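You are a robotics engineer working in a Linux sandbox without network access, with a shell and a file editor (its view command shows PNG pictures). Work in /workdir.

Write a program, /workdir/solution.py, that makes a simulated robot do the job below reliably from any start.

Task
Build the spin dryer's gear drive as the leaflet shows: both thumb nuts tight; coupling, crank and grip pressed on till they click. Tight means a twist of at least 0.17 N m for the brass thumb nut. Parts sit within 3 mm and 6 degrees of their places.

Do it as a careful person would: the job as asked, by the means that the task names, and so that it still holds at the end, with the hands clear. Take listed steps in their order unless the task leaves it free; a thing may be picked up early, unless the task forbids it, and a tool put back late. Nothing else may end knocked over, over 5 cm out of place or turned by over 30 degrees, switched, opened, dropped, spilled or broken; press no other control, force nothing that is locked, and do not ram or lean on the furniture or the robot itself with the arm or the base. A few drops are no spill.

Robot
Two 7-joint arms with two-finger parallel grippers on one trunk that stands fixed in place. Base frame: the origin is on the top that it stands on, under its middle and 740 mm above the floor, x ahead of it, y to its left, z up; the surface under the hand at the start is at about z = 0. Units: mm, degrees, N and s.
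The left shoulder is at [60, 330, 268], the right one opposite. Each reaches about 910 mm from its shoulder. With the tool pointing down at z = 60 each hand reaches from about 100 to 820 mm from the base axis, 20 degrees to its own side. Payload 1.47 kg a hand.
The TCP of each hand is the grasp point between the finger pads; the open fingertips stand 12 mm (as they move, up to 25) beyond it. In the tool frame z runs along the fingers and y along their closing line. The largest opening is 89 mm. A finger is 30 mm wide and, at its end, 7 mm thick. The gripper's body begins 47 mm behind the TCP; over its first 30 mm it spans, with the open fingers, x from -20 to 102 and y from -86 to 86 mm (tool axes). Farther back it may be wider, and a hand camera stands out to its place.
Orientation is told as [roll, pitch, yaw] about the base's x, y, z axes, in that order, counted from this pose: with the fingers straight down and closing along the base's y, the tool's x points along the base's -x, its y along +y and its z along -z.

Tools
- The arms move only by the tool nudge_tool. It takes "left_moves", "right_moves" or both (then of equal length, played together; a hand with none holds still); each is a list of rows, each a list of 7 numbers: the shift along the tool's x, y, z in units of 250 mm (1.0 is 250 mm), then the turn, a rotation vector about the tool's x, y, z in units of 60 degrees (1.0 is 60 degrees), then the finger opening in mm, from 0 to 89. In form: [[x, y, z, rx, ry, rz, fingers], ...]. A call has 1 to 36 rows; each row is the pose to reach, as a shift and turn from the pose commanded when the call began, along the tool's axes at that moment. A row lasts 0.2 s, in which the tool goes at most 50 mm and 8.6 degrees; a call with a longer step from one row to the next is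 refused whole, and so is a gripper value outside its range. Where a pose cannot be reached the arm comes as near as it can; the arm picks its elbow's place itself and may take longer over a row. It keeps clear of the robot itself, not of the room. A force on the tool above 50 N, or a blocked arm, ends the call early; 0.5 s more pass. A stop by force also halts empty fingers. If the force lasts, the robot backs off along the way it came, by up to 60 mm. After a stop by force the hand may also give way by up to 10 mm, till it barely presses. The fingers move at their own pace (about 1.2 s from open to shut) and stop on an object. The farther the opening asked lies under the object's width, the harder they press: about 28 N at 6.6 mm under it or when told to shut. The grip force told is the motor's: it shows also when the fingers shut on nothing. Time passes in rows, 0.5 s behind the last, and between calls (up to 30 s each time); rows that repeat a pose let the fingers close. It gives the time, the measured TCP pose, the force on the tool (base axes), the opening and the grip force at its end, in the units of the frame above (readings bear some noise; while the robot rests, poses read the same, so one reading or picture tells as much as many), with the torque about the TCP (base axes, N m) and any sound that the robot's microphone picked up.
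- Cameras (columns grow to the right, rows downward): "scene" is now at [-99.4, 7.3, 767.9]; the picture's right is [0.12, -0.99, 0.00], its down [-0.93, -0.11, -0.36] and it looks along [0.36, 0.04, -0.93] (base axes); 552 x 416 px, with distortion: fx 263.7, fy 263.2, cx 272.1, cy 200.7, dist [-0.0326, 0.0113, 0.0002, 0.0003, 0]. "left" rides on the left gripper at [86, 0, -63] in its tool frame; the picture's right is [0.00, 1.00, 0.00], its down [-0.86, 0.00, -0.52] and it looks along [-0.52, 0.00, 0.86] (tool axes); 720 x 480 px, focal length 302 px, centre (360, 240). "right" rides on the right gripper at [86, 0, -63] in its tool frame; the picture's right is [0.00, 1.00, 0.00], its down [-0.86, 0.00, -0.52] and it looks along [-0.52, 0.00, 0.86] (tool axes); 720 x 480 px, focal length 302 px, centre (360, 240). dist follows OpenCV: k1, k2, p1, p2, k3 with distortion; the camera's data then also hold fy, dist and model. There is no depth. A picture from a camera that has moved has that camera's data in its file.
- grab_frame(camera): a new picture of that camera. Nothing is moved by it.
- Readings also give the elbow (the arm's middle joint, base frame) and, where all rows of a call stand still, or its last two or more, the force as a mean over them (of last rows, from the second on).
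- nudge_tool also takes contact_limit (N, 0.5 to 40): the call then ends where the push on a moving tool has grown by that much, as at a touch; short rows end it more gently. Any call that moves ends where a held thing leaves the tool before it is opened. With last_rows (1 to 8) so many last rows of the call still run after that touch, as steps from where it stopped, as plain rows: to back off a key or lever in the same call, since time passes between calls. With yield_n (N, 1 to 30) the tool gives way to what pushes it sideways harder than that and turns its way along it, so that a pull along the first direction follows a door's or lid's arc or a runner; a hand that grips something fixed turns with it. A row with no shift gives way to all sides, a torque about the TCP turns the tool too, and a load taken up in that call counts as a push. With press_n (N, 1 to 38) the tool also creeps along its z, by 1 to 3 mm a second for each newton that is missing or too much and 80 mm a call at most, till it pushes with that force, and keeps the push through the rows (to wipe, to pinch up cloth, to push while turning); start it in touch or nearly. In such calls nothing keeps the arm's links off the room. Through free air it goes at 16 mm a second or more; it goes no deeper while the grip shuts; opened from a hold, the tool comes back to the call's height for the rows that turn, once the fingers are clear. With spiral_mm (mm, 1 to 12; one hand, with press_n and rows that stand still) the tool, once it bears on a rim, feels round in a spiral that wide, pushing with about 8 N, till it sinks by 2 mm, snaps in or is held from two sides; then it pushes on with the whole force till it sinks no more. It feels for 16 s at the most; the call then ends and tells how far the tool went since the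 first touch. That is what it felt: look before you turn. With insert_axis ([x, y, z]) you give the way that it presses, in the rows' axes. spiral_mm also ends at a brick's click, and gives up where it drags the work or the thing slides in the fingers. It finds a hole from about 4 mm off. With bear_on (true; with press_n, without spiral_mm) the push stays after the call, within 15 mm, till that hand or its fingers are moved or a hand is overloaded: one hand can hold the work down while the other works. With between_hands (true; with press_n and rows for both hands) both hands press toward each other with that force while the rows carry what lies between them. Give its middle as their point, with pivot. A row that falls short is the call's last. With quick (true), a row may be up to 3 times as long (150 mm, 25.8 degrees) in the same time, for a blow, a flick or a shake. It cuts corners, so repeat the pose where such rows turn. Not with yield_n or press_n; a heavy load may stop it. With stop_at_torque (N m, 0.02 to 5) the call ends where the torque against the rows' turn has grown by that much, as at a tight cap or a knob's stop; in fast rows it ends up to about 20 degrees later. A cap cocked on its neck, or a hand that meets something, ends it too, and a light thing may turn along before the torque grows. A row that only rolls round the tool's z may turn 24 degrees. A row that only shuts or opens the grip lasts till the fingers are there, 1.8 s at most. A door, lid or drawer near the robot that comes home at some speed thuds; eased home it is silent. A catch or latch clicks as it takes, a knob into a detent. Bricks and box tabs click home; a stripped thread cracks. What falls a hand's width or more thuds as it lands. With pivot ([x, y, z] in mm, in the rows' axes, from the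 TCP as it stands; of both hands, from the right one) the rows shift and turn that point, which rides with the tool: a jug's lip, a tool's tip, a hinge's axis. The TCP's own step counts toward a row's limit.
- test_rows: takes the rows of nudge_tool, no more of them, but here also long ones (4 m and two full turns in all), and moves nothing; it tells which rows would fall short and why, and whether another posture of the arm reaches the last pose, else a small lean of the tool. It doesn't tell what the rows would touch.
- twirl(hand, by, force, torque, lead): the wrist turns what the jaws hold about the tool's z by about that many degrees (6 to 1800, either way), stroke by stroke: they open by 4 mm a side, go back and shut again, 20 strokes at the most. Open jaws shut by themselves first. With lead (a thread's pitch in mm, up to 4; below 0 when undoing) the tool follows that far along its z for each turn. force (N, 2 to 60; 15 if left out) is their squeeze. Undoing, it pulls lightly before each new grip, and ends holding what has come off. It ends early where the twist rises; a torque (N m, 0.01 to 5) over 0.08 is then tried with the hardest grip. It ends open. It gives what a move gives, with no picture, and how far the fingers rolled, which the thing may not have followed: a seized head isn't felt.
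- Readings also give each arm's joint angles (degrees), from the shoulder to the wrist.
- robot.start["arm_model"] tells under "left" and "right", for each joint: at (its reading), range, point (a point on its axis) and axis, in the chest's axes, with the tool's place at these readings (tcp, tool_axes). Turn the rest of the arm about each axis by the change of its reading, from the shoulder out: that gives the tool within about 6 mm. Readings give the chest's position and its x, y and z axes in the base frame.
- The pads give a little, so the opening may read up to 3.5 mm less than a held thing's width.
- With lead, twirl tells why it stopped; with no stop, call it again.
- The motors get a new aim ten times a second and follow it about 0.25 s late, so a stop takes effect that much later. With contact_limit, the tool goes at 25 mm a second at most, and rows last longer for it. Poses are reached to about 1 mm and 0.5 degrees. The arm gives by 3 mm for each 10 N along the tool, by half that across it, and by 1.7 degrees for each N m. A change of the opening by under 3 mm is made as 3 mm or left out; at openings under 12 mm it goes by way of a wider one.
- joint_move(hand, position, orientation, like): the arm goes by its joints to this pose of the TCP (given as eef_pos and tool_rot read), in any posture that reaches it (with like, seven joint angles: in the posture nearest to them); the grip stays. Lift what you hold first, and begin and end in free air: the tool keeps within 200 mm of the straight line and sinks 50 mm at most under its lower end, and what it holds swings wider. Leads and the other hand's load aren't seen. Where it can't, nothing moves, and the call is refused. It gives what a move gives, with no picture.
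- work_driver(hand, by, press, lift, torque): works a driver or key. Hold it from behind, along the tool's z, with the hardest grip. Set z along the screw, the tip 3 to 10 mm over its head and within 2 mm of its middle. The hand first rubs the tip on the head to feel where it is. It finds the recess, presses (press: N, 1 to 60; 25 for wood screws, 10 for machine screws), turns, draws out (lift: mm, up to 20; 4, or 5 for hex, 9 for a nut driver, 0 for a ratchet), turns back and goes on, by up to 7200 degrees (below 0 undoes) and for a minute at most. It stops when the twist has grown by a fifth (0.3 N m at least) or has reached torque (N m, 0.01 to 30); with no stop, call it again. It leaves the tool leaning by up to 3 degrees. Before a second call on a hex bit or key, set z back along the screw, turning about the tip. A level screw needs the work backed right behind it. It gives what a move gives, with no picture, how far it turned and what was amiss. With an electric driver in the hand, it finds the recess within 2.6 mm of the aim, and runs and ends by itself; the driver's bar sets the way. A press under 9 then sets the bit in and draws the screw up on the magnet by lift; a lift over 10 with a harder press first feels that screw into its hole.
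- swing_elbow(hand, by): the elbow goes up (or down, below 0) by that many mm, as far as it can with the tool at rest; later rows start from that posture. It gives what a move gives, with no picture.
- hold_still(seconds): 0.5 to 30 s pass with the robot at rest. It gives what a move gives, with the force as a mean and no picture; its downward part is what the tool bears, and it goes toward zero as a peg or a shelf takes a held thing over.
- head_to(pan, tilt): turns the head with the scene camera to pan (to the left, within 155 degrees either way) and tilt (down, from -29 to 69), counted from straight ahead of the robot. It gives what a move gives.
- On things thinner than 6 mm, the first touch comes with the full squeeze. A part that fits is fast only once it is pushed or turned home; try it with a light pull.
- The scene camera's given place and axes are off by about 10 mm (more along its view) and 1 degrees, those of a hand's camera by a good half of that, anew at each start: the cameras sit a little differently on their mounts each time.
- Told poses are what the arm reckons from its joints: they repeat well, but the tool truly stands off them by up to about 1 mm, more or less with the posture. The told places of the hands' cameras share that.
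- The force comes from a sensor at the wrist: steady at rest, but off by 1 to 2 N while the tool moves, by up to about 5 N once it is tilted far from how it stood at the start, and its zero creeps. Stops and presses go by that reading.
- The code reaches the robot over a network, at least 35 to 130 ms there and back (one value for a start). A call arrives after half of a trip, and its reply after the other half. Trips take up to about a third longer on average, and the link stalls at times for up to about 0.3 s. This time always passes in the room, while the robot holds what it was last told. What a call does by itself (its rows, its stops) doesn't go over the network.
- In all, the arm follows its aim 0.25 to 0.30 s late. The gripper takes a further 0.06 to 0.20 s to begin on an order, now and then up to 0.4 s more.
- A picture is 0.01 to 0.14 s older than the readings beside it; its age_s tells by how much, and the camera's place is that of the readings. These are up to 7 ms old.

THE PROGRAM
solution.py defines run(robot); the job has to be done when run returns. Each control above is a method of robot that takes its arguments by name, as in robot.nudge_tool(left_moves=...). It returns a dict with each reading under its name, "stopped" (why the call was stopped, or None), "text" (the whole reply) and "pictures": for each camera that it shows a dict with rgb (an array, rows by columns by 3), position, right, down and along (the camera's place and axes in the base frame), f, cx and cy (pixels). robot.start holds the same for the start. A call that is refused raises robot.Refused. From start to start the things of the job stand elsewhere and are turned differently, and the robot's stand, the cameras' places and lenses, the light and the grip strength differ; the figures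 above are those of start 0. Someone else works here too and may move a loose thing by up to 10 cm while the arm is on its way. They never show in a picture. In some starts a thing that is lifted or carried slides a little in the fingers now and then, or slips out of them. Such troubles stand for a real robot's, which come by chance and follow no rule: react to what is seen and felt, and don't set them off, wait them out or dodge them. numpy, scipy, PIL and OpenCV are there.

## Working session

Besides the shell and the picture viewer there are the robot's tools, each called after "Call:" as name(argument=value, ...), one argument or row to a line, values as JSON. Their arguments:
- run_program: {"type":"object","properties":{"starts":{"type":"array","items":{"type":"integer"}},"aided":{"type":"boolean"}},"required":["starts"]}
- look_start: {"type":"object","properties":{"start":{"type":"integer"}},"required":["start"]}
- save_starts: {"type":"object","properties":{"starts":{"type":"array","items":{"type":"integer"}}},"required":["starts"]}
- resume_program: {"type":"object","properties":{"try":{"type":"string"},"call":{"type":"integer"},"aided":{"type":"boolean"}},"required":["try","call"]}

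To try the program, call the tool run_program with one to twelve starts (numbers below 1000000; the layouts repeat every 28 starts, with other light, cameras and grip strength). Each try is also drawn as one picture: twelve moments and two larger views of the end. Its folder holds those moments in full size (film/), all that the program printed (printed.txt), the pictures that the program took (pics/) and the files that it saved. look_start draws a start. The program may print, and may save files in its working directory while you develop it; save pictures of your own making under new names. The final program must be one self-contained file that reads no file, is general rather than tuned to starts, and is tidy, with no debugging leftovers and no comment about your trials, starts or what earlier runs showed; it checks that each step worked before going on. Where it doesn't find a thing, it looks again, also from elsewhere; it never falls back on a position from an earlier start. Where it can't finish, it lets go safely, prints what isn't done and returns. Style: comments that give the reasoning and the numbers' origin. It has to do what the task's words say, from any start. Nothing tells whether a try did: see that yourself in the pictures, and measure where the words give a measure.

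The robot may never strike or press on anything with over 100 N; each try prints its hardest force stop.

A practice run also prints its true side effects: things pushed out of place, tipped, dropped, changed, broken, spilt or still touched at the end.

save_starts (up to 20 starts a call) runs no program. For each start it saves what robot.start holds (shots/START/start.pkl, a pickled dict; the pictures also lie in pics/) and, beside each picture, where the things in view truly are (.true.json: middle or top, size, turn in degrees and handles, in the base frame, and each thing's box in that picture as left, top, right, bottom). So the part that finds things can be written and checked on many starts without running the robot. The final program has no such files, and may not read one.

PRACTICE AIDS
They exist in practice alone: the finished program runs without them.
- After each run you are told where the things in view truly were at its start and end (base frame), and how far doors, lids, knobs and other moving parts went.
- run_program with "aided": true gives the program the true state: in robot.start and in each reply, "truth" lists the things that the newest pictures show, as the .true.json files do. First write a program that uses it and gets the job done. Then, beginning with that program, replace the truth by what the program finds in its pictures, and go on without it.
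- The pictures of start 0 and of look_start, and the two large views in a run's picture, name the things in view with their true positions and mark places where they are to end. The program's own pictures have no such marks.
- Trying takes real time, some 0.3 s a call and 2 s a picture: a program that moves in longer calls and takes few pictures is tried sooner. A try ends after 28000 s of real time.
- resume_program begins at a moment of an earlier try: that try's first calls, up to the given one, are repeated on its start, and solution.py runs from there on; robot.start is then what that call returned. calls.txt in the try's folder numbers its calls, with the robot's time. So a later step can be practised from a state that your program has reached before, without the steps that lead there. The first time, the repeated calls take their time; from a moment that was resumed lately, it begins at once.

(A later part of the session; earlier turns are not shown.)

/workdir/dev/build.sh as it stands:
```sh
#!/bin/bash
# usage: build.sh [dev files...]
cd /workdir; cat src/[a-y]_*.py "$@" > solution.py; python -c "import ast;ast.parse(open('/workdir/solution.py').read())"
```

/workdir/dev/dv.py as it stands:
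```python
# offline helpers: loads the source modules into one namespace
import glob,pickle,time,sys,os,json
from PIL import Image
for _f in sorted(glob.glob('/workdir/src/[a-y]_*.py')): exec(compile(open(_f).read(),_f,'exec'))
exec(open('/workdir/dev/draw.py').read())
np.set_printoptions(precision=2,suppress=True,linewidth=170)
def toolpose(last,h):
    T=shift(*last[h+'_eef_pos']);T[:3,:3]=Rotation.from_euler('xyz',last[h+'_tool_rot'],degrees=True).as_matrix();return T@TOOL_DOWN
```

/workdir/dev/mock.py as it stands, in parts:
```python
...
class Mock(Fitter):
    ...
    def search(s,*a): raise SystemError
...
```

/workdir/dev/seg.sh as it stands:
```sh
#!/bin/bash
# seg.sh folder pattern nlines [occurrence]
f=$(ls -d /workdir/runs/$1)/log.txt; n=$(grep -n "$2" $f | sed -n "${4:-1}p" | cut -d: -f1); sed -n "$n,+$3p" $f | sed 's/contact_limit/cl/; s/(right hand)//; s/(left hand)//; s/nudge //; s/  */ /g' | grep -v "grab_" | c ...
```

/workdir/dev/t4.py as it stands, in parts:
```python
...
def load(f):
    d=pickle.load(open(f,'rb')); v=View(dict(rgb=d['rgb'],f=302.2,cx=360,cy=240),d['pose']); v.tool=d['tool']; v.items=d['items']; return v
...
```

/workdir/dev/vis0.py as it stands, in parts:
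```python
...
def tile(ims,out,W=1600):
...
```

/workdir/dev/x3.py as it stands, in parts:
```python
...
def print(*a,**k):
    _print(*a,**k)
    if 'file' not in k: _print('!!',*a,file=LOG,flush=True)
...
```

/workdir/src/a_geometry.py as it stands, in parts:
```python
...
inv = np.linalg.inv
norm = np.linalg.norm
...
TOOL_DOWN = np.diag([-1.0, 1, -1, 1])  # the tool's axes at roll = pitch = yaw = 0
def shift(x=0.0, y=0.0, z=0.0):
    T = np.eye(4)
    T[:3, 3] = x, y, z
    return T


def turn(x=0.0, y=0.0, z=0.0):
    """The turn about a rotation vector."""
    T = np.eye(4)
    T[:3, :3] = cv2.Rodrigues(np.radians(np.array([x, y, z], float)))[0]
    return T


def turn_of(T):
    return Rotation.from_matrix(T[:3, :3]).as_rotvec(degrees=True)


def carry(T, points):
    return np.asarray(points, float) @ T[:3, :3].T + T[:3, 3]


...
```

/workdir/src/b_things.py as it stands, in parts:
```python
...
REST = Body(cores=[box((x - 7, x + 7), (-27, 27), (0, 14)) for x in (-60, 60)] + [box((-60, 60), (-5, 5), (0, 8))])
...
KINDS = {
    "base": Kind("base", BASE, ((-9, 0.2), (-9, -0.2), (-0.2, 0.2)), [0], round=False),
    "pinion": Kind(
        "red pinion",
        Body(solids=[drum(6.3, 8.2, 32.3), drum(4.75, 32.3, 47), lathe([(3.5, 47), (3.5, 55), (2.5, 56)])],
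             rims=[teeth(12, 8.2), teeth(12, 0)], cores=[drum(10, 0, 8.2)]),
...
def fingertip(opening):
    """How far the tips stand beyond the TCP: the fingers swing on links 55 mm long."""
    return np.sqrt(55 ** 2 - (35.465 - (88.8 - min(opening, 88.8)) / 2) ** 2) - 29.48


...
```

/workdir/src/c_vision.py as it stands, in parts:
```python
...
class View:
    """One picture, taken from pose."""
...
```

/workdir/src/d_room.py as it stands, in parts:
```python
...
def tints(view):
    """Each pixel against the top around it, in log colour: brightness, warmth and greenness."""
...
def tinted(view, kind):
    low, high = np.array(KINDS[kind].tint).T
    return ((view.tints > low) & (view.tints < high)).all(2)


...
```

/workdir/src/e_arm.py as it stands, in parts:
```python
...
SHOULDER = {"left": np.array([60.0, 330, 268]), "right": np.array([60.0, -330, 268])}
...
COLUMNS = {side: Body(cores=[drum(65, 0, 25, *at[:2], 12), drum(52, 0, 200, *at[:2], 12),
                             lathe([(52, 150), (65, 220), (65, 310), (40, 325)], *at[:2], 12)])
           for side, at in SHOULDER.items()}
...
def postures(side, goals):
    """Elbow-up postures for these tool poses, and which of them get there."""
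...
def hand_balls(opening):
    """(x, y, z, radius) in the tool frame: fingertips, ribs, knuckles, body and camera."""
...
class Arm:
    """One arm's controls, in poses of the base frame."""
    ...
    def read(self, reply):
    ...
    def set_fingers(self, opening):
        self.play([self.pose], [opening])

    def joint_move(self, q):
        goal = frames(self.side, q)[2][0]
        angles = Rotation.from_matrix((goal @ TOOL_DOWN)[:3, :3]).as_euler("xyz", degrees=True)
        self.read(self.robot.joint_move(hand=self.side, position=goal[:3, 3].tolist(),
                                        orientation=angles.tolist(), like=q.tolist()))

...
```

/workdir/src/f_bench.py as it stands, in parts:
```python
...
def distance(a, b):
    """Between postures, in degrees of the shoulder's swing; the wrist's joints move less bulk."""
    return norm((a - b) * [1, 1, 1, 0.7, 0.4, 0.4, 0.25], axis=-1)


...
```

```bash
cd /workdir; grep -v "^#" runs/028_start24/log.txt | cut -c1-170 | head -60; W=200 dev/seg.sh 028_start24 "MOUNT bridge" 22
```

```text
SEARCH
  found base[222. -60.] pinion[120. 181.] white[115.  69.] spacer[ 336. -170.] yellow[271. 130.] bridge[ 279. -326.] nut[368. -61.] nut[351.  68.] coupling[ 321. -124.] c
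TAKE grip left [ 0.  18.6 14.5] lean 132 rate 10.0 cpu 24
  seen grip [141.7   1.4  10.9] y-83.9 t90.0 d [-3.1  0.6] m0.47 TRUTH d[-0.  -0.4 -0.1] y-176.0 t90 z[0.0, 22.0]
  seen grip None d [0. 0.] m0.24 TRUTH d[-0.  -0.4 -0.1] y-176.0 t90 z[0.0, 22.0]
!! the black crank grip is not where it was
TAKE pinion right [ 0.   0.  39.5] lean 0 rate 23.3 cpu 26
  seen pinion [118.9 182.2  -0. ] y6.3 t0.0 d [-0.9  1.6] m0.55 TRUTH d[ 0.9 -0.8 -0. ] y-18.0 t0 z[0.0, 56.0]
  seen pinion [119.  181.9  -0. ] y5.2 t0.0 d [ 0.1 -0.3] m0.53 TRUTH d[ 1.  -1.1 -0. ] y-18.0 t0 z[0.0, 56.0]
  held [-0.7 -0.2 38.5] m0.25 TRUTH d[  1.2  -0.8 -82. ] y-18.0 t0 z[82.0, 138.0]
MOUNT pinion spin 90 rate 16.6
  load [-0.7 -0.2 38.5] [-0. -0.  0.] m0.23 TRUTH d[ 1.2 -0.7 -0.3] y-34.0 t0 z[49.0, 105.0]
  base [221.2 -59.5  -0. ] y-100.7 t0.0 m0.62 
  insert to z 50.4
  gap 0.3 side [ 0.2 -1.4]
  base [221.2 -59.8  -0.1] y-100.7 t0.0 m0.64 
  INSPECT pinion [-0.   0.1 -0.5] y92.7 t0.0 m0.54 TRUTH d[ 0.9  0.1 -0.5] y-36.0 t0 z[12.0, 68.0]
TAKE white right [-0.3 -1.1 50.4] lean 25 rate 25.7 cpu 31
  seen white None d [0. 0.] m0.29 TRUTH d[ 1.8 -2.4  0. ] y-71.0 t0 z[0.0, 32.0]
!! the white double gear is not where it was
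SEARCH
  found base[221. -60.] white[113.  71.] spacer[ 336. -170.] yellow[271. 130.] bridge[ 279. -326.] nut[368. -61.] nut[351.  68.] coupling[ 321. -124.] crank[  66. -229.]t
TAKE white right [-0.3 -1.1 50.4] lean 25 rate 25.7 cpu 34
  seen white [112.8  70.4  -0. ] y1.9 t0.0 d [ 0.1 -0.8] m0.73 TRUTH d[-0.2 -0.6 -0. ] y-71.0 t0 z[0.0, 32.0]
  seen white [113.1  71.3  -0. ] y1.8 t0.0 d [0.3 0.9] m0.62 TRUTH d[ 0.1  0.3 -0. ] y-71.0 t0 z[0.0, 32.0]
  held [22.5  0.1 45. ] m0.66 TRUTH d[ -3.7 -16.  -76. ] y-71.0 t0 z[75.0, 108.0]
SETDOWN white left
  load [22.5  0.2 45.1] [-0. -0.  0.] m0.63 TRUTH d[0.2 0.7 0. ] y-1.0 t0 z[20.0, 52.0]
TAKE white right [ 0.   0.  47.2] lean 0 rate 25.6 cpu 38
  seen white [420.2 150.2   0. ] y71.7 t0.0 d [0.2 0.2] m0.74 TRUTH d[0.2 0.2 0. ] y-2.0 t0 z[0.0, 32.0]
  seen white [420.8 150.    0. ] y71.6 t0.0 d [ 0.6 -0.2] m0.66 TRUTH d[0.8 0.  0. ] y-2.0 t0 z[0.0, 32.0]
  held [-0.7 -0.1 47.2] m0.74 TRUTH d[  0.5   0.2 -80. ] y-2.0 t0 z[80.0, 112.0]
MOUNT white spin 229 rate 17.6
  load [-0.7 -0.1 47.2] [ 0.  0. -0.] m0.71 TRUTH d[-0.   0.5 -0.6] y55.0 t0 z[57.0, 89.0]
  base [221.1 -60.4  -0. ] y-100.8 t0.0 m0.54 pinion:5(0.27)
  insert to z 59.1
  gap -0.0 side [0.7 1.3]
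  base [220.9 -60.4  -0. ] y-100.9 t0.0 m0.59 pinion:6(0.53)
  INSPECT white [-0.3  0.  -0. ] y-133.1 t0.0 m0.76 TRUTH d[-0.3 -0.5 -0.1] y53.0 t0 z[12.0, 44.0]
TAKE spacer left [-3.5 -6.1 28.9] lean 0 rate 25.5 cpu 42
  seen spacer [ 334.  -170.6   -0. ] y0.1 t0.0 d [-2.  -0.2] m0.53 TRUTH d[-1.  -0.6 -0.6] y-74.0 t0 z[0.0, 13.0]
  seen spacer [ 334.  -170.7   -0. ] y-0.1 t0.0 d [-0.  -0.1] m0.39 TRUTH d[-1.  -0.7 -0.6] y-74.0 t0 z[0.0, 13.0]
  held [-6.1  0.1 27.7] m0.39 TRUTH d[ -0.3  -0.6 -82.6] y-74.0 t0 z[82.0, 95.0]
MOUNT spacer spin 300 rate 5.9
  load [-6.1  0.1 27.8] [-0.  0.  0.] m0.35 TRUTH d[0.6 1.9 0.2] y125.0 t0 z[52.0, 65.0]
  base [221.6 -59.2  -0.1] y-100.7 t0.0 m0.41 pinion:11(0.64) white:4(0.23)
  insert to z 37.7
  gap 0.3 side [-0.1  1.2]
  base [222.  -59.2  -0. ] y-100.7 t0.0 m0.52 pinion:12(0.58) white:4(0.35)
  INSPECT spacer [-0.  -0.1 -0.7] y-60.4 t0.0 m0.34 TRUTH d[ 0.5  0.3 -1.3] y125.0 t0 z[10.0, 23.0]
TAKE yellow right [ 0.   0.  55.5] lean 0 rate 24.4 cpu 45
  seen yellow [271.7 129.1   0. ] y-1.9 t0.0 d [ 1.1 -0.4] m0.76 TRUTH d[0.7 0.1 0. ] y68.0 t0 z[0.0, 62.0]
  seen yellow [271.1 129.2   0. ] y-1.9 t0.0 d [-0.6  0.1] m0.67 TRUTH d[0.1 0.2 0. ] y68.0 t0 z[0.0, 62.0]
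  held [-0.4 -0.2 55.7] m0.70 TRUTH d[  0.2   0.1 -79. ] y68.0 t0 z[78.0, 141.0]
MOUNT yellow spin 209 rate 21.5
  load [-0.4 -0.2 55.7] [-0. -0.  0.] m0.71 TRUTH d[ 0.5 -0.2  0.2] y178.0 t0 z[52.0, 115.0]
  base [221.1 -60.   -0.3] y-100.9 t0.0 m0.38 pinion:10(0.49) white:4(0.44)
  insert to z 78.4
  gap 0.6 side [0.4 0.4]
  base [221.4 -59.8  -0.1] y-100.8 t0.0 m0.54 pinion:9(0.46) white:4(0.56)
MOUNT bridge spin 0 rate 21.9
#161 joint hand=left | t312 264.7 -215 162.8 / 0.2 0 65.2 F 0.8 0.3 -1.2 Tz -0.01 w 32.0 27.6 q 71 25 -2 95 1 60 -46 
#162 joint hand=left | t314 221.6 -59.1 150.6 / 0 0 79.4 F 0 0.5 -1.2 Tz -0.01 w 32.0 27.9 q 70 -3 -3 134 0 49 -33 
#163 l13[0.8 -45 27.2 0 -0.1 0.2 0] cl=6 | t317 265.4 -69.3 123.5 / 0 -0.1 78.9 F 0.1 0.1 -1.2 Tz -0.01 w 32.0 27.6 
 load [ 0.2 0. 26.4] [-0. -0. 0.] m0.42 TRUTH d[ 7.4 36.8 0.4] y-101.0 t0 z[97.0, 104.0]
 base [221. -60.9 -0.5] y-100.7 t0.0 m0.43 pinion:9(0.42) white:4(0.53) yellow:-18(0.21)
#165 l12[0.2 45.1 0.5 0 0 -0.5 0] cl=6 | t322 221 -60.8 123.2 / 0 -0.2 79.4 F 0.2 0.3 -0.8 Tz -0.01 w 32.0 27.5 
#166 l7[0 -0.1 9.2 0 0.1 0 0] cl=6 | t324 221.1 -61 114.4 / 0 -0.1 79.4 F 0.2 0.3 -1.3 Tz -0.01 w 32.0 27.7 
 insert to z 70.5
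#167 l26[0.1 0 46.9 0 0 0 0] cl=4 | t325 221.3 -60.6 111.9 / 0.2 0.1 79.4 F 0.1 0.3 0.1 Tz 0.0 w 32.0 28.1 STOP row 4 : touch 
#168 l3[0 0 0 0 0 0 0] press_n=8 spiral_mm=2 | t342 221.6 -61.4 108.6 / -0.1 -0.6 81 F 0.4 -1.3 6.3 Tz -0.02 w 32.0 28.0 the left tool went since the first touch: [-0.3, 0.4, -3.0]
#169 l25[0 0 0 0 0 0 0] press_n=5 | t348 221.2 -60 108.8 / 0.1 -0.4 81 F 0.2 -1.4 3.3 Tz -0.01 w 32.0 28.4 
#170 l23[0.3 -0.1 41.3 0 0 0 0] cl=4 | t349 220.8 -59.8 108.5 / 0.2 -0.5 81 F 0.2 0.2 -1.2 Tz -0.01 w 32.0 27.5 STOP row 3 : touch 
#171 l3[0 0 0 0 0 0 0] press_n=8 spiral_mm=3 | t366 221.9 -62.4 107 / 0.3 -0.7 83.2 F 0.3 1.1 6.5 Tz 0.01 w 32.0 27.7 the left tool went since the first touch: [0.9, -2.6, -1.7]
#172 l25[0 0 0 0 0 0 0] press_n=5 | t372 222 -61.8 106.7 / 0.2 -0.8 82.4 F -0.2 0.5 5 Tz 0.01 w 32.0 28.1 
!! the silver bridge plate won't go on
#173 l5[-0.3 0.1 -43.9 0 0 0 0] | t374 221.3 -60.4 148 / 0.3 -0.7 82.4 F 0.2 0.2 -1.4 Tz -0.02 w 32.0 27.7 
MOUNT bridge spin 0 rate 21.9
#174 joint hand=left | t374 221.3 -60.4 150.5 / 0 0 79.7 F 0 0.3 -1.5 Tz -0.01 w 32.0 27.9 q 64 -3 3 134 0 49 -33 
#175 l13[0.7 -44.9 27.6 0 -0.1 0.3 0] cl=6 | t378 265 -70.1 123 / 0 -0.1 79.2 F 0 0.5 -1.4 Tz 0.0 w 32.0 28.1 
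 load [-1.4 -0.1 27.1] [ 0. -8.1 0. ] m0.58 TRUTH d[ 7. 36.8 4.9] y-101.0 t10 z[73.0, 115.0]
```

```bash
cd /workdir && grep -v "^#" runs/028_start16/log.txt | cut -c1-190 | sed -n '24,75p'
```

```text
MOUNT white spin 354 rate 17.7
  load [ 0.  -0.  47.6] [-0.  0. -0.] m0.70 TRUTH d[ 0.1 -0.4 -0.5] y131.0 t0 z[57.0, 89.0]
  base [215.5 -54.   -0. ] y-49.5 t0.0 m0.57 pinion:-0(0.25)
  insert to z 59.6
  gap -0.3 side [-0.9  1. ]
  base [215.  -53.7  -0.3] y-49.6 t0.0 m0.57 pinion:1(0.49)
  INSPECT white [-0.3 -0.3 -0.4] y-5.3 t0.0 m0.72 TRUTH d[-1.2 -0.6 -0.7] y131.0 t0 z[12.0, 44.0]
TAKE spacer right [ 6.3 -6.3 30.9] lean 45 rate 22.8 cpu 46
  seen spacer [ 86.4 208.7  -0. ] y-0.2 t0.0 d [-2.4 -1. ] m0.78 TRUTH d[-0.6 -0.3 -0.6] y27.0 t0 z[0.0, 13.0]
  seen spacer [ 86.9 208.9  -0. ] y-0.3 t0.0 d [0.4 0.2] m0.79 TRUTH d[-0.1 -0.1 -0.6] y27.0 t0 z[0.0, 13.0]
  held [-15.9   0.1  28.6] m0.70 TRUTH d[-20.2  19.7 -68.6] y27.0 t0 z[68.0, 81.0]
SETDOWN spacer left
  load [-17.1   0.   29.8] [ 0. -0. -0.] m0.75 TRUTH d[ 0.5  0.  -1.8] y-44.0 t0 z[20.0, 33.0]
TAKE spacer left [-3.5 -6.1 28.9] lean 0 rate 17.9 cpu 49
  seen spacer [-330.6  119.6    0. ] y-71.8 t0.0 d [-0.6 -0.4] m0.74 TRUTH d[-0.6 -0.4 -0.6] y-44.0 t0 z[0.0, 13.0]
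  seen spacer [-330.8  119.8    0. ] y-71.9 t0.0 d [-0.2  0.2] m0.58 TRUTH d[-0.8 -0.2 -0.6] y-44.0 t0 z[0.0, 13.0]
  held [ 7.1  0.1 29.6] m0.49 TRUTH d[  0.1   0.1 -78.6] y-45.0 t0 z[78.0, 91.0]
MOUNT spacer spin 300 rate 10.4
!! the left arm did not get there: stopped (left hand): the held thing left the tool; the commanded pose is now the measured one
!! the black spacer slipped out of the fingers
CIRCLE [-34.  98. 280.]
  FREE spacer 0.76 [-77.9 185.8   7. ] y-74.6 t91.9 on base [-372.3  -67.6    7.3] y-25.0 t91.9 TRUTH d[-0.2 -0.2 -2.2] y99.0 t90 z[-3.0, 21.0] 1s
TAKE spacer left [-21.7   6.2   7.6] lean 78 rate 14.7 cpu 54
  seen spacer [-76.  186.6   7. ] y-75.1 t91.9 d [2.  0.7] m0.81 TRUTH d[ 1.7  0.6 -2.2] y99.0 t90 z[-3.0, 21.0]
  seen spacer [-74.5 186.5   7. ] y-75.5 t91.9 d [ 1.5 -0.1] m0.65 TRUTH d[ 3.2  0.6 -2.2] y99.0 t90 z[-3.0, 21.0]
  held [-2.8 -0.  24.1] m0.62 TRUTH d[ 13.5   1.3 -81.2] y98.0 t90 z[76.0, 100.0]
SETDOWN spacer left
  load [-2.8 -0.  24.1] [-0.  0.  0.] m0.71 TRUTH d[ 3.3  1.  -2.1] y111.0 t92 z[20.0, 45.0]
TAKE spacer left [-20.5   5.9  13.2] lean 76 rate 25.6 cpu 57
  seen spacer [-334.5  123.8    9. ] y-72.7 t90.0 d [-4.5  3.8] m0.64 TRUTH d[ 0.4 -0.1  0. ] y-72.0 t90 z[-1.0, 19.0]
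  seen spacer [-334.3  123.8    9. ] y-72.6 t90.0 d [0.2 0.1] m0.60 TRUTH d[ 0.6 -0.1  0. ] y-72.0 t90 z[-1.0, 19.0]
  held [-7.6  0.2 24.6] m0.47 TRUTH d[  8.6   3.7 -77. ] y-71.0 t90 z[76.0, 96.0]
SETDOWN spacer left
  load [-6.   0.  24.6] [ 0.  12.5  0. ] m0.64 TRUTH d[-1.4 -0.8  0.7] y-70.0 t90 z[19.0, 39.0]
TAKE spacer left [-20.5   5.9  13.2] lean 76 rate 25.6 cpu 59
  seen spacer [-326.4  120.8    9. ] y-71.4 t90.0 d [3.6 0.8] m0.64 TRUTH d[-0.5 -0.2  0. ] y-71.0 t90 z[-1.0, 19.0]
  seen spacer [-325.9  121.     9. ] y-70.7 t90.0 d [0.5 0.2] m0.59 TRUTH d[ 0.  -0.1  0. ] y-71.0 t90 z[-1.0, 19.0]
!! the black spacer slipped out of the fingers
CIRCLE [-346.  114.   92.]
  FREE spacer 0.30 [-225.3   79.6    7.2] y-39.2 t89.1 on base [-387.  -248.7    7.5] y10.3 t89.1 TRUTH d[ 0.8  0.6 -1.7] y-38.0 t90 z[-4.0, 22.0] 2s
TAKE spacer left [ -5.7 -24.6   6.4] lean 90 rate 25.5 cpu 63
  seen spacer [-224.5   78.2    7.2] y-38.3 t89.1 d [ 0.8 -1.5] m0.90 TRUTH d[ 1.5 -0.8 -1.7] y-38.0 t90 z[-4.0, 22.0]
  seen spacer [-222.6   76.6    7.2] y-38.0 t89.1 d [ 1.9 -1.6] m0.64 TRUTH d[ 3.3 -2.4 -1.7] y-38.0 t90 z[-4.0, 22.0]
  held [ 0.2 -6.2 25.4] m0.75 TRUTH d[ 16.1 -11.9 -77.7] y-38.0 t90 z[72.0, 98.0]
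SETDOWN spacer left
  load [ 1.3 -6.2 24.1] [-0.   6.2 -0. ] m0.99 TRUTH d[-0.8  1.5 -1.2] y105.0 t89 z[20.0, 44.0]
TAKE spacer left [ -4.8 -20.8  13.2] lean 76 rate 25.6 cpu 65
  seen spacer [-330.8  123.6    9. ] y107.3 t90.0 d [-0.8  3.6] m0.65 TRUTH d[ 0.1 -0.3  0. ] y-72.0 t90 z[-1.0, 19.0]
  seen spacer [-330.6  123.8    9. ] y107.3 t90.0 d [0.1 0.2] m0.62 TRUTH d[ 0.3 -0.1  0. ] y-72.0 t90 z[-1.0, 19.0]
  held [-7.9  0.1 23.6] m0.41 TRUTH d[ 10.1   3.  -78. ] y-72.0 t90 z[77.0, 98.0]
SETDOWN spacer left
  load [-6.1 -0.  23.7] [-0.  12.7 -0. ] m0.65 TRUTH d[-1.  -0.8  1. ] y-71.0 t90 z[19.0, 39.0]
```

```bash
cd /workdir && grep -v "^#" runs/028_start9/log.txt | cut -c1-190 | sed -n '/TAKE crank/,/MOUNT crank/p' | head -50; echo; grep -v "^#" runs/028_start13/log.txt | cut -c1-190 | grep -A4 "FREE"; W=220 dev/seg.sh 028_start13 "DRAG" 16; ls runs/028_start9/*crank*.png runs/028_start24/*bridge*.png | head -30 | tr '\n' ' '
```

```text
TAKE crank right [ 37.  -19.9   5.4] lean 90 rate 10.9 cpu 51
  seen crank [ 178.6 -439.5   12. ] y41.9 t90.0 d [-3.  -1.5] m0.55 TRUTH d[ 8.  -2.2  1. ] y-138.0 t90 z[-4.0, 26.0]
  seen crank [ 179.3 -439.3   12. ] y41.6 t90.0 d [0.6 0.3] m0.56 TRUTH d[ 8.8 -2.   1. ] y-138.0 t90 z[-4.0, 26.0]
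  held [27.5 -5.1 33. ] m0.75 TRUTH d[ -4.6 -13.9 -74. ] y-138.0 t91 z[71.0, 101.0]
SETDOWN crank right
!! the right arm did not get there: stopped (right hand): the held thing left the tool; the commanded pose is now the measured one
!! the grey crank slipped out of the fingers
CIRCLE [ 349. -288.  149.]
  FREE crank 0.34 [ 471.2 -196.8   33.8] y104.5 t87.7 on base [-57.2 175.3  34.5] y-171.3 t87.7 TRUTH d[171.8 241.7  -2.1] y-103.0 t8 z[0.0, 49.0] 4s
DRAG crank
  seen crank None d [0. 0.] m0.26 TRUTH d[171.8 241.7  -2.1] y-103.0 t8 z[0.0, 49.0]
!! the grey crank is not where it was
CIRCLE [ 471. -197.   34.]
!! there is no room to look from several sides
SEARCH
!! not found: grey crank
SEARCH
!! not found: grey crank
SEARCH
  found base[ 303. -271.] crank[ 295. -438.] grip[ 406. -363.]t90
TAKE crank right [ 2.2  0.  35.8] lean 35 rate 4.4 cpu 146
!! the right arm did not get there: out of reach
TAKE crank right [ 2.2 -0.  35.8] lean 35 rate 2.8 cpu 158
  seen crank [ 296.6 -438.8    0. ] y75.8 t0.0 d [ 1.2 -0.5] m0.65 TRUTH d[-0.6  0.2 -5.2] y-103.0 t8 z[0.0, 49.0]
  seen crank [ 296.5 -439.5    0. ] y75.9 t0.0 d [-0.1 -0.8] m0.52 TRUTH d[-0.7 -0.6 -5.2] y-103.0 t8 z[0.0, 49.0]
!! the fingers missed the grey crank
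TAKE crank right [ 7.3 -0.  34.5] lean 25 rate 2.0 cpu 169
  seen crank None d [0. 0.] m0.33 TRUTH d[ 1.3  8.4 -0.2] y-104.0 t0 z[0.0, 38.0]
!! the grey crank is not where it was
CIRCLE [ 296. -440.    0.]
  FREE crank 0.55 [ 294.1 -449.4   -1.7] y76.3 t0.5 on base [176.3 -26.2  -1. ] y160.5 t0.5 TRUTH d[-1.2 -1.3 -2.5] y-104.0 t0 z[0.0, 38.0] 4s
TAKE crank right [52.9 -2.2 41.8] lean 45 rate 7.8 cpu 176
  seen crank [ 293.5 -448.5   -1.7] y75.6 t0.5 d [-0.7  0.8] m0.57 TRUTH d[-1.5 -0.6 -2.5] y-104.0 t0 z[0.0, 38.0]
  seen crank [ 293.8 -449.7   -1.7] y75.7 t0.5 d [ 0.4 -1.2] m0.34 TRUTH d[-1.2 -1.7 -2.5] y-104.0 t0 z[0.0, 38.0]
  held [66.3 15.6 -5.9] m0.27 TRUTH d[ -1.2  27.  -70.5] y-104.0 t0 z[68.0, 106.0]
SETDOWN crank right
  load [64.7 15.9 -6.9] [ 0.  -0.6  0. ] m0.72 TRUTH d[1.3 0.7 0.1] y72.0 t0 z[22.0, 61.0]
TAKE crank right [ 0.   0.  28.4] lean 0 rate 20.7 cpu 181
  seen crank [399.3  28.2   0. ] y-107.7 t0.0 d [0.3 0.7] m0.70 TRUTH d[ 1.6  1.7 -0.3] y72.0 t0 z[0.0, 38.0]
  seen crank [398.9  27.8   0. ] y-107.7 t0.0 d [-0.3 -0.4] m0.65 TRUTH d[ 1.2  1.3 -0.3] y72.0 t0 z[0.0, 38.0]
  held [ 0.8  0.1 28.6] m0.66 TRUTH d[  2.4   1.6 -80.2] y73.0 t0 z[80.0, 118.0]
MOUNT crank spin 170 rate 16.4

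  FREE white 0.70 [221.2 -74.4  -1.3] y67.4 t0.1 on base [-151.7  -81.9   -1.1] y158.0 t0.1 TRUTH d[ 0.2  0.6 -1.3] y-175.0 t0 z[0.0, 32.0] 6s
TAKE white right [ 0.   0.  47.2] lean 0 rate 14.9 cpu 39
  seen white [221.2 -74.5  -1.3] y67.3 t0.1 d [-0.1 -0.1] m0.77 TRUTH d[ 0.2  0.5 -1.3] y-175.0 t0 z[0.0, 32.0]
  seen white None d [0. 0.] m0.11 TRUTH d[69.2 -8.5 -1.3] y-178.0 t0 z[0.0, 32.0]
!! the white double gear is not where it was
--
  FREE white 0.63 [151.6 -66.2  -1.4] y-105.2 t0.3 on base [-159.1 -151.6   -1.2] y-14.6 t0.3 TRUTH d[-0.4 -0.2 -1.4] y-178.0 t0 z[0.0, 32.0] 4s
TAKE white right [ 0.   0.  47.2] lean 0 rate 15.0 cpu 49
  seen white [151.6 -65.9  -1.4] y-105.3 t0.3 d [-0.1  0.3] m0.74 TRUTH d[-0.4  0.1 -1.4] y-178.0 t0 z[0.0, 32.0]
  seen white [151.  -66.2  -1.4] y-105.3 t0.3 d [-0.6 -0.3] m0.65 TRUTH d[-1.  -0.2 -1.4] y-178.0 t0 z[0.0, 32.0]
  held [-0.1  0.  47.2] m0.72 TRUTH d[ -0.8  -0.4 -80.4] y-178.0 t0 z[79.0, 111.0]
--
  FREE nut 0.69 [276.2 -24.4  -0. ] y0.6 t0.0 on base [-202.1  -27.     0.1] y91.1 t0.0 TRUTH d[ 0.2  0.6 -0.5] y-134.0 t0 z[0.0, 13.0] 3s
TAKE nut right [ 0.   0.  28.4] lean 0 rate 14.0 cpu 74
  seen nut [275.1 -25.   -0. ] y0.7 t0.0 d [-1.1 -0.6] m0.86 TRUTH d[-0.9 -0.  -0.5] y-134.0 t0 z[0.0, 13.0]
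  seen nut [274.8 -24.7  -0. ] y-0.0 t0.0 d [-0.4  0.3] m0.67 TRUTH d[-1.2  0.3 -0.5] y-134.0 t0 z[0.0, 13.0]
  held [ 0.4 -0.  28.4] m0.68 TRUTH d[ -1.    0.8 -80.5] y-134.0 t0 z[81.0, 94.0]
DRAG grip
#444 r1[0 0 0 0 0 0 0] | t976 380.3 224.2 330.1 / 0.3 -0.1 -179.9 F 0.3 0.4 0.3 Tz 0.0 w 0.0 23.1 
#445 joint hand=left | t979 490 330 420.2 / -0.1 -0.1 89.8 F 0 -1.4 0.1 Tz -0.02 w 29.9 0.0 q 4 -7 -3 93 0 94 -90 
#446 joint hand=right | t981 560.4 -223.2 361.4 / 0.1 -0.2 146.8 F 0.4 0.4 0.3 Tz 0.0 w 0.0 23.0 q 13 7 -1 86 0 87 45 
#447 joint hand=right | t983 327 -523.2 279.6 / -0.1 -0.2 114 F 0.4 0.2 0.2 Tz -0.01 w 0.0 22.7 q -36 -29 0 136 0 74 30 
#448 joint hand=right | t986 156.6 -413.2 139.1 / -0.1 -35.1 140.2 F 1.8 -0.4 -0.4 Tz 0.05 w 0.0 22.9 q -39 -31 -1 161 -1 85 0 
 seen grip [ 160.2 -389.5 10.9] y-77.1 t90.0 d [1. 1.5] m0.68 TRUTH d[ 0.1 0.6 -0.1] y-167.0 t90 z[0.0, 22.0]
#450 r19[23.4 -1.1 76.7 -0.1 0.1 0 0] cl=8 | t990 140.9 -399.5 74.4 / -0.1 -35.1 140.2 F 1.6 -0.4 -0.2 Tz 0.04 w 0.0 22.1 right hand out of reach, approached as far as the arm can: row 16 (row 16: the arm would meet the 
!! the right hand did not get there: out of reach
#451 r1[0 0 0 0 0 0 8] | t992 140.1 -398.9 74.5 / -0.1 -35.1 140.2 F 1.6 -0.4 -0.3 Tz 0.04 w 8.0 0.0 
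#452 r7[-19.5 0 -61.6 0 0 0 8] | t994 154.4 -411.3 135.9 / -0.1 -35 140.2 F 1.7 -0.2 -0.3 Tz 0.06 w 8.0 0.2 
#453 joint hand=left | t996 574.5 138.9 399.9 / 0.3 -0.8 54.7 F -0.2 -0.8 -0.4 Tz -0.01 w 29.9 0.1 q 21 18 0 65 -1 97 -105 
#454 joint hand=left | t998 550.2 -82 330.1 / 0 0 19.9 F 0.3 -1.4 -0.2 Tz -0.02 w 29.9 0.1 q 39 43 2 38 -1 99 -120 
#456 joint hand=left | t1002 614.1 84.2 396.5 / -0.3 0.4 66 F 0.2 -0.8 0.1 Tz -0.01 w 29.9 0.1 q 25 43 -4 26 3 111 -91 
#457 joint hand=right | t1004 307.9 -309.5 223 / -4 -23 -163.8 F 0.8 -0.3 0.3 Tz -0.04 w 8.0 0.1 q 6 -23 -1 138 -1 88 -10 
runs/028_start24/154_bridge_seen.png runs/028_start24/156_bridge_seen.png runs/028_start24/160_bridge_shut.png runs/028_start24/164_bridge_load.png runs/028_start24/176_bridge_load.png runs/028_start24/190_bridge_load.png runs/028_start24/197_bridge_seen.png runs/028_start24/199_bridge_seen.png runs/028_start24/203_bridge_shut.png runs/028_start24/209_bridge_load.png runs/028_start24/221_bridge_load.png runs/028_start9/294_crank_seen.png runs/028_start9/296_crank_seen.png runs/028_start9/300_crank_shut.png runs/028_start9/311_crank_free.png runs/028_start9/335_crank_seen.png runs/028_start9/565_crank_seen.png runs/028_start9/567_crank_seen.png runs/028_start9/597_crank_seen.png runs/028_start9/606_crank_free.png runs/028_start9/610_crank_seen.png runs/028_start9/612_crank_seen.png runs/028_start9/616_crank_shut.png runs/028_start9/624_crank_load.png runs/028_start9/631_crank_seen.png runs/028_start9/633_crank_seen.png runs/028_start9/637_crank_shut.png runs/028_start9/641_crank_load.png runs/028_start9/684_crank_on.png runs/028_start9/704_crank_on.png 
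```

```bash
cd /workdir && grep "would meet" runs/028_start13/log.txt | cut -c1-420 | head -4; grep -B1 "out of reach$" runs/028_start9/log.txt | cut -c1-500 | head -3; cat > dev/fv.py <<'E'
exec(open('/workdir/dev/replay.py').read())
def load_free(path):
    d=pickle.load(open(path,'rb')); views=[]
    for png,pose,tool,f,c,blind,top in d['views']:
        v=View(dict(rgb=cv2.imdecode(png,1),f=f[0],fy=f[1],cx=c[0]+.5,cy=c[1]+.5),pose); v.tool=tool
        v.blind,v.top=(np.unpackbits(x).reshape(480,720)>0 for x in (blind,top)); v.tints=tints(v); views.append(v)
    return views,d,[(REST if k=='rest' else KINDS[k].body,T) for k,T in d['things']]
E
python - <<'E'
exec(open('/workdir/dev/fv.py').read())
views,d,o=load_free('runs/028_start9/311_crank_free.pkl')
ims=[]
for v in views:
    im=v.rgb.copy(); im[tinted(v,'crank')&~v.blind,0]=255; ims.append(cv2.resize(im,None,fx=.7,fy=.7,interpolation=cv2.INTER_AREA))
for n in ('154_bridge_seen','156_bridge_seen'):
    im=np.array(Image.open(f'runs/028_start24/{n}.png')); print(im.shape); im=im[:im.shape[0]//2] if im.shape[0]>im.shape[1]*1.0 and im.shape[1]>800 else im[:,:im.shape[1]//2]; s=336/im.shape[0]; ims.append(cv2.resize(im,None,fx=s,fy=s,interpolation=cv2.INTER_AREA))
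tile(ims,'dev/v.png',1520); print(d['on_top'])
E
```

```text
#450 nudge r19[23.4 -1.1 76.7 -0.1 0.1 0 0] contact_limit=8 | t990 140.9 -399.5 74.4 / -0.1 -35.1 140.2 F 1.6 -0.4 -0.2 Tz 0.04 w 0.0 22.1   right hand out of reach, approached as far as the arm can: row 16 (row 16: the arm would meet the robot's body; short by 7.0 mm and 0.0 degrees)
#477 nudge r19[24.2 -0.2 76.7 0.1 0 0 0] contact_limit=8 | t1046 141.5 -398.4 73.8 / 0.1 -35 139.9 F 1.8 -0.3 -0.5 Tz 0.06 w 0.0 22.8   right hand out of reach, approached as far as the arm can: row 16 (row 16: the arm would meet the robot's body; short by 7.0 mm and 0.0 degrees)
#558 nudge r19[24.9 0.7 76.5 -0.3 0 -0.3 0] contact_limit=8 | t1217 140.6 -399.3 71.8 / 0 -34.9 140.3 F 1.5 -0.3 -0.1 Tz 0.05 w 0.0 22.4   right hand out of reach, approached as far as the arm can: row 16 (row 16: the arm would meet the robot's body; short by 5.0 mm and 0.0 degrees)
#585 nudge r19[23.8 -0.1 77 -0.1 0.2 -0.2 0] contact_limit=8 | t1274 141.5 -398.5 74.4 / 0.1 -34.8 140.4 F 1.3 -0.5 -0.2 Tz 0.03 w 0.0 22.8   right hand out of reach, approached as far as the arm can: row 16 (row 16: the arm would meet the robot's body; short by 8.0 mm and 0.0 degrees)
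#537 nudge r13[55.2 259.3 0.7 0 -0.2 36 31] | t1129 152.7 89.7 419.9 / 0 -0.3 -132.4 F -0.4 -0.2 -0.5 Tz -0.03 w 30.8 0.1   right hand out of reach, approached as far as the arm can: row 7 (row 7: the arm would meet the other arm; short by 6.0 mm and 1.0 degrees)
!! the right arm did not get there: out of reach
(1101, 708, 3)
(1440, 1218, 3)
[array([[   0.16,   -0.99,    0.  ,  296.37],
       [   0.99,    0.16,    0.  , -439.48],
       [   0.  ,    0.  ,    1.  ,    0.  ],
       [   0.  ,    0.  ,    0.  ,    1.  ]])]
```

View /workdir/dev/v.png

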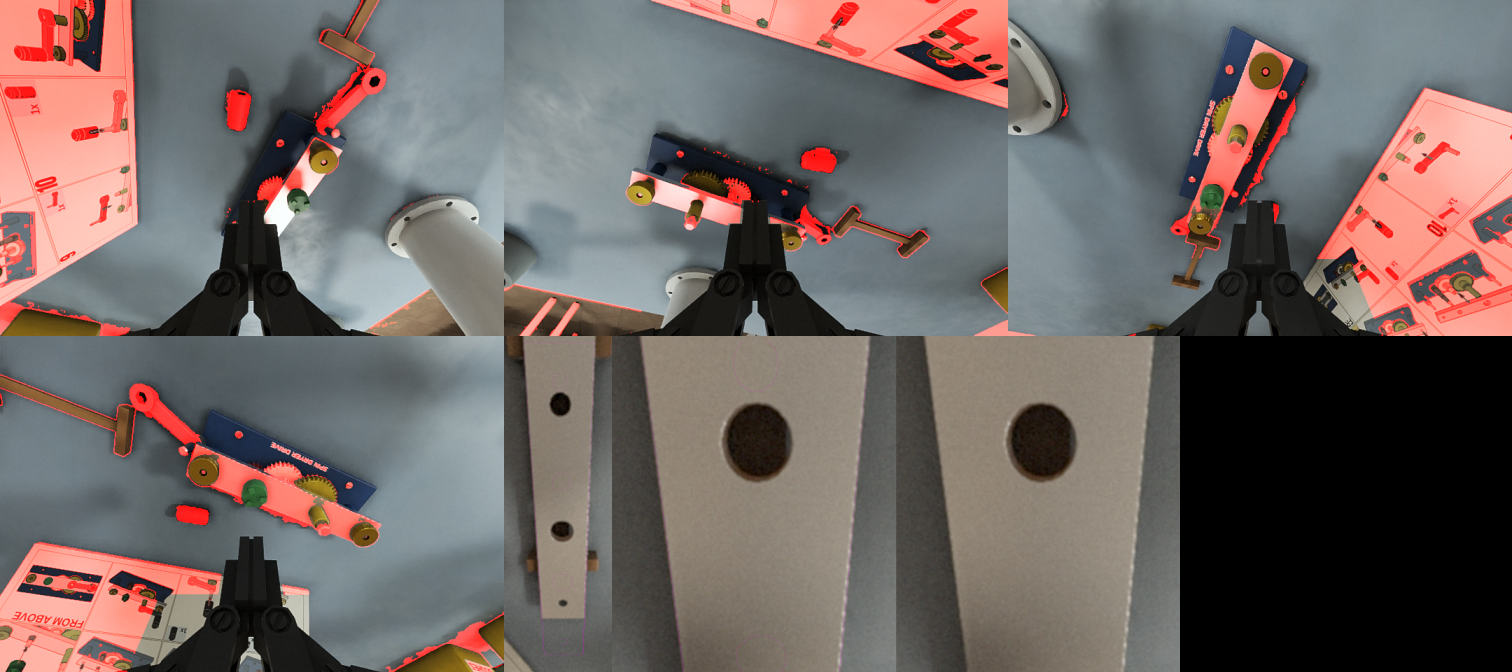

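```bash
cd /workdir && cat > dev/x4.py <<'E'

import pickle
def run(robot):
    arm=Arm(robot,'right'); out=[]
    C=shift(*SHOULDER['right'][:2])@turn(z=10)
    arm.joint_move(postures('right',C@shift(330,0,150)@TOOL_DOWN@turn(z=180))[0][0])
    for op in (0,89):
      arm.set_fingers(op)
      for lean in (38,50,65,85):
        for roll in (0,30,60,90,135,160):
          for z in ((45,100) if lean<55 else (120,)):
            R=turn(y=lean)@TOOL_DOWN@turn(z=180+roll)
            P=[C@shift(r,0,z)@R for r in [260]+list(range(170,68,-3))]
            rows=[np.r_[D[:3,3]/250,turn_of(D)/60,op].round(6).tolist() for D in [inv(arm.pose)@T for T in P]]
            t=robot.test_rows(right_moves=rows)['text']; out.append((op,lean,roll,z,P,t))
    pickle.dump(out,open('body.pkl','wb'))
E
dev/build.sh dev/x4.py
```

```text
(no output)
```

Call:
run_program(
  starts=[10],
  aided=true,
)

```text
start 10: the program ran to its end; ended at 12 s after 75 calls; force stops 0; side effects: none; picture: runs/029_start10/film.png
truly, at the start (base frame, mm): red pinion middle [210.0, 269.0, 28.0], turned -87.0 degrees; white double gear middle [345.0, 128.0, 16.0], turned -82.0 degrees; black spacer middle [218.0, -164.0, 7.0], turned -145.0 degrees; yellow crank gear middle [202.0, 201.0, 31.0], turned 18.0 degrees; silver bridge plate middle [252.0, -290.0, 18.0], turned -96.0 degrees; brass thumb nut middle [391.0, -108.0, 7.0], turned 70.0 degrees; brass thumb nut middle [138.0, 116.0, 7.0], turned 87.0 degrees; green coupling middle [164.0, -370.0, 8.0], turned 168.0 degrees; grey crank middle [59.0, -114.0, 11.0], turned -26.0 degrees; black crank grip middle [152.0, 60.0, 11.0], turned -115.0 degrees; gear drive leaflet middle [545.0, -105.0, 133.0], turned -104.0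 degrees; bridge rest middle [252.0, -292.0, 7.0], turned -96.0 degrees
truly, at the end (base frame, mm): red pinion middle [210.0, 269.0, 28.0], turned -87.0 degrees; white double gear middle [345.0, 128.0, 16.0], turned -82.0 degrees; black spacer middle [218.0, -164.0, 7.0], turned -145.0 degrees; yellow crank gear middle [202.0, 201.0, 31.0], turned 18.0 degrees; silver bridge plate middle [252.0, -290.0, 18.0], turned -96.0 degrees; brass thumb nut middle [391.0, -108.0, 7.0], turned 70.0 degrees; brass thumb nut middle [138.0, 116.0, 7.0], turned 87.0 degrees; green coupling middle [164.0, -370.0, 8.0], turned 168.0 degrees; grey crank middle [59.0, -114.0, 11.0], turned -26.0 degrees; black crank grip middle [152.0, 60.0, 11.0], turned -115.0 degrees; bridge rest middle [252.0, -292.0, 7.0], turned -96.0 degrees; gear drive leaflet middle [545.0, -105.0, 133.0], turned -104.0 degrees; yellow spares bin middle [431.0, -597.0, 35.0], turned -97.0 degrees; yellow spares bin middle [210.0, -586.0, 35.0], turned -103.0 degrees
```

```bash
cd /workdir && python - <<'E'
import pickle,glob,re
out=pickle.load(open(sorted(glob.glob('runs/*_start10/body.pkl'))[-1],'rb'))
print(out[0][-1][:500])
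import collections
d=collections.defaultdict(list)
for op,lean,roll,z,P,t in out:
    m=re.search(r'rows? (\d+)[^:]*: ([^;]*); short by ([\d.]+)',t)
    d[op,lean,z].append('%d:%s'%(roll,'%.0f%s'%(170-3*(int(m[1])-2)+float(m[3]),'' if 'body' in m[2] else '?') if m else '-'))
for k,v in d.items(): print(k,*v)
E
```

```text
right hand would fall short: row 23, 24, 25, 26, 27, 28, 29, 30, 31, 32, 33, 34, 35 (row 23: the arm would meet the robot's body; short by 5.0 mm and 0.0 degrees; no clear posture reaches the last pose from here)
(0, 38, 45) 0:112 30:112 60:108 90:106 135:111 160:112
(0, 38, 100) 0:111 30:111 60:108 90:104 135:110 160:111
(0, 50, 45) 0:113 30:113 60:110 90:107 135:113 160:114
(0, 50, 100) 0:108 30:108 60:107 90:107 135:108 160:108
(0, 65, 120) 0:101 30:101 60:98 90:97 135:101 160:102
(0, 85, 120) 0:99 30:98 60:98 90:98 135:98 160:99
(89, 38, 45) 0:89 30:114 60:132 90:134 135:123 160:105
(89, 38, 100) 0:78 30:103 60:121 90:122 135:110 160:95
(89, 50, 45) 0:89 30:111 60:127 90:127 135:118 160:100
(89, 50, 100) 0:77 30:99 60:115 90:115 135:105 160:85
(89, 65, 120) 0:76 30:93 60:105 90:105 135:96 160:80
(89, 85, 120) 0:- 30:84 60:92 90:93 135:91 160:84
```

```bash
cd /workdir && cat > dev/k2.py <<'E'
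exec(open('/workdir/dev/dv.py').read())
import collections
out=pickle.load(open('runs/029_start10/body.pkl','rb')); d=collections.defaultdict(list)
def tipr(T,op):
    B=hand_balls(op); B=B[B[:,3]<5]; P=carry(T,B[:,:3]); g=COLUMNS['right'].distance(P)-B[:,3]
    c=carry(T,[[0,s*(op/2+4),fingertip(op)-8] for s in (1,-1)]); k=norm((c-SHOULDER['right'])[:,:2],axis=1).argmin()
    return '%.0f/%.0f@%.0f'%(g.min(),norm((c-SHOULDER['right'])[k,:2]),c[k,2])
for op,lean,roll,z,P,t in out:
    m=re.search(r'rows? (\d+)[^:]*: ([^;]*); short by ([\d.]+)',t)
    if not m: continue
    T=shift(*turn(z=10)[:3,0]*float(m[3]))@P[int(m[1])-1]
    d[op,lean,z].append('%d:%s'%(roll,tipr(T,op)))
for k,v in d.items(): print(k,*v)
for p,e in (((176.8,-357.3,52.8),(0,45.1,45.7)),((177.1,-361.7,50.5),(-0.2,45,33.1)),((192.7,-387.2,50.2),(0,-25.3,-119.6))):
    T=toolpose({'l_eef_pos':p,'l_tool_rot':e},'l'); print(tipr(T,38),tipr(T,89))
E
python dev/k2.py; grep "would meet" runs/025_start10/log.txt | cut -c1-260 | head -4
```

```text
(0, 38, 45) 0:22/102@32 30:23/100@33 60:22/95@34 90:22/93@34 135:22/98@34 160:22/101@33
(0, 38, 100) 0:34/101@87 30:34/99@88 60:34/95@89 90:33/91@89 135:33/97@89 160:34/100@88
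(0, 50, 45) 0:22/100@34 30:22/99@36 60:22/95@37 90:21/92@37 135:22/98@36 160:23/100@35
(0, 50, 100) 0:30/95@89 30:30/94@91 60:31/92@92 90:33/92@92 135:30/93@91 160:29/94@90
(0, 65, 120) 0:22/86@113 30:23/85@115 60:22/81@116 90:21/80@117 135:22/85@115 160:23/86@114
(0, 85, 120) 0:22/82@119 30:22/81@121 60:22/81@122 90:21/81@123 135:21/81@121 160:22/82@120
(89, 38, 45) 0:21/99@41 30:29/101@56 60:33/99@67 90:35/93@71 135:31/99@63 160:26/100@52
(89, 38, 100) 0:23/89@96 30:25/91@111 60:23/88@122 90:23/81@126 135:19/87@118 160:25/91@107
(89, 50, 45) 0:21/98@42 30:32/101@61 60:34/100@74 90:34/92@79 135:32/99@68 160:26/97@55
(89, 50, 100) 0:23/88@97 30:25/90@116 60:22/88@129 90:22/80@134 135:19/87@123 160:19/84@110
(89, 65, 120) 0:23/87@118 30:25/89@140 60:19/87@156 90:19/80@162 135:17/85@149 160:19/83@133
(89, 85, 120) 30:25/88@144 60:20/87@161 90:21/84@168 135:24/90@154 160:29/90@136
22/94@41 15/80@50
22/97@39 18/88@47
50/121@35 26/96@46
#347 nudge l19[-28.9 -0.7 75.2 0 0.1 -0.3 37.7] contact_limit=8 | t787 176.8 -357.3 52.8 / 0 45.1 45.7 F 0.2 -0.4 -0.7 Tz -0.04 w 37.2 0.0   left hand out of reach, approached as far as the arm can: row 13 (row 13: the arm would meet the robot's body; short by
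#352 nudge l19[-30.4 1.1 74.9 -0.1 0 -0.1 37.7] contact_limit=8 | t795 177.1 -361.7 50.5 / -0.2 45 33.1 F 0.3 -0.7 -0.5 Tz -0.08 w 37.2 0.1   left hand out of reach, approached as far as the arm can: row 14 (row 14: the arm would meet the robot's body; short b
#357 nudge l18[-30.7 0.5 73.7 -0.1 0 -0.1 37.7] contact_limit=8 | t803 176.5 -361.3 49.9 / -0.2 45 33.1 F 0.3 -0.4 -0.4 Tz -0.06 w 37.2 0.1   left hand out of reach, approached as far as the arm can: row 13 (row 13: the arm would meet the robot's body; short b
#362 nudge l19[-30.4 -0.3 74 0 0 -0.2 37.7] contact_limit=8 | t812 176.5 -362.2 48 / -0.2 45 33.6 F 0.2 -0.7 -0.3 Tz -0.07 w 37.2 0.0   left hand out of reach, approached as far as the arm can: row 14 (row 14: the arm would meet the robot's body; short by 5.0 
```

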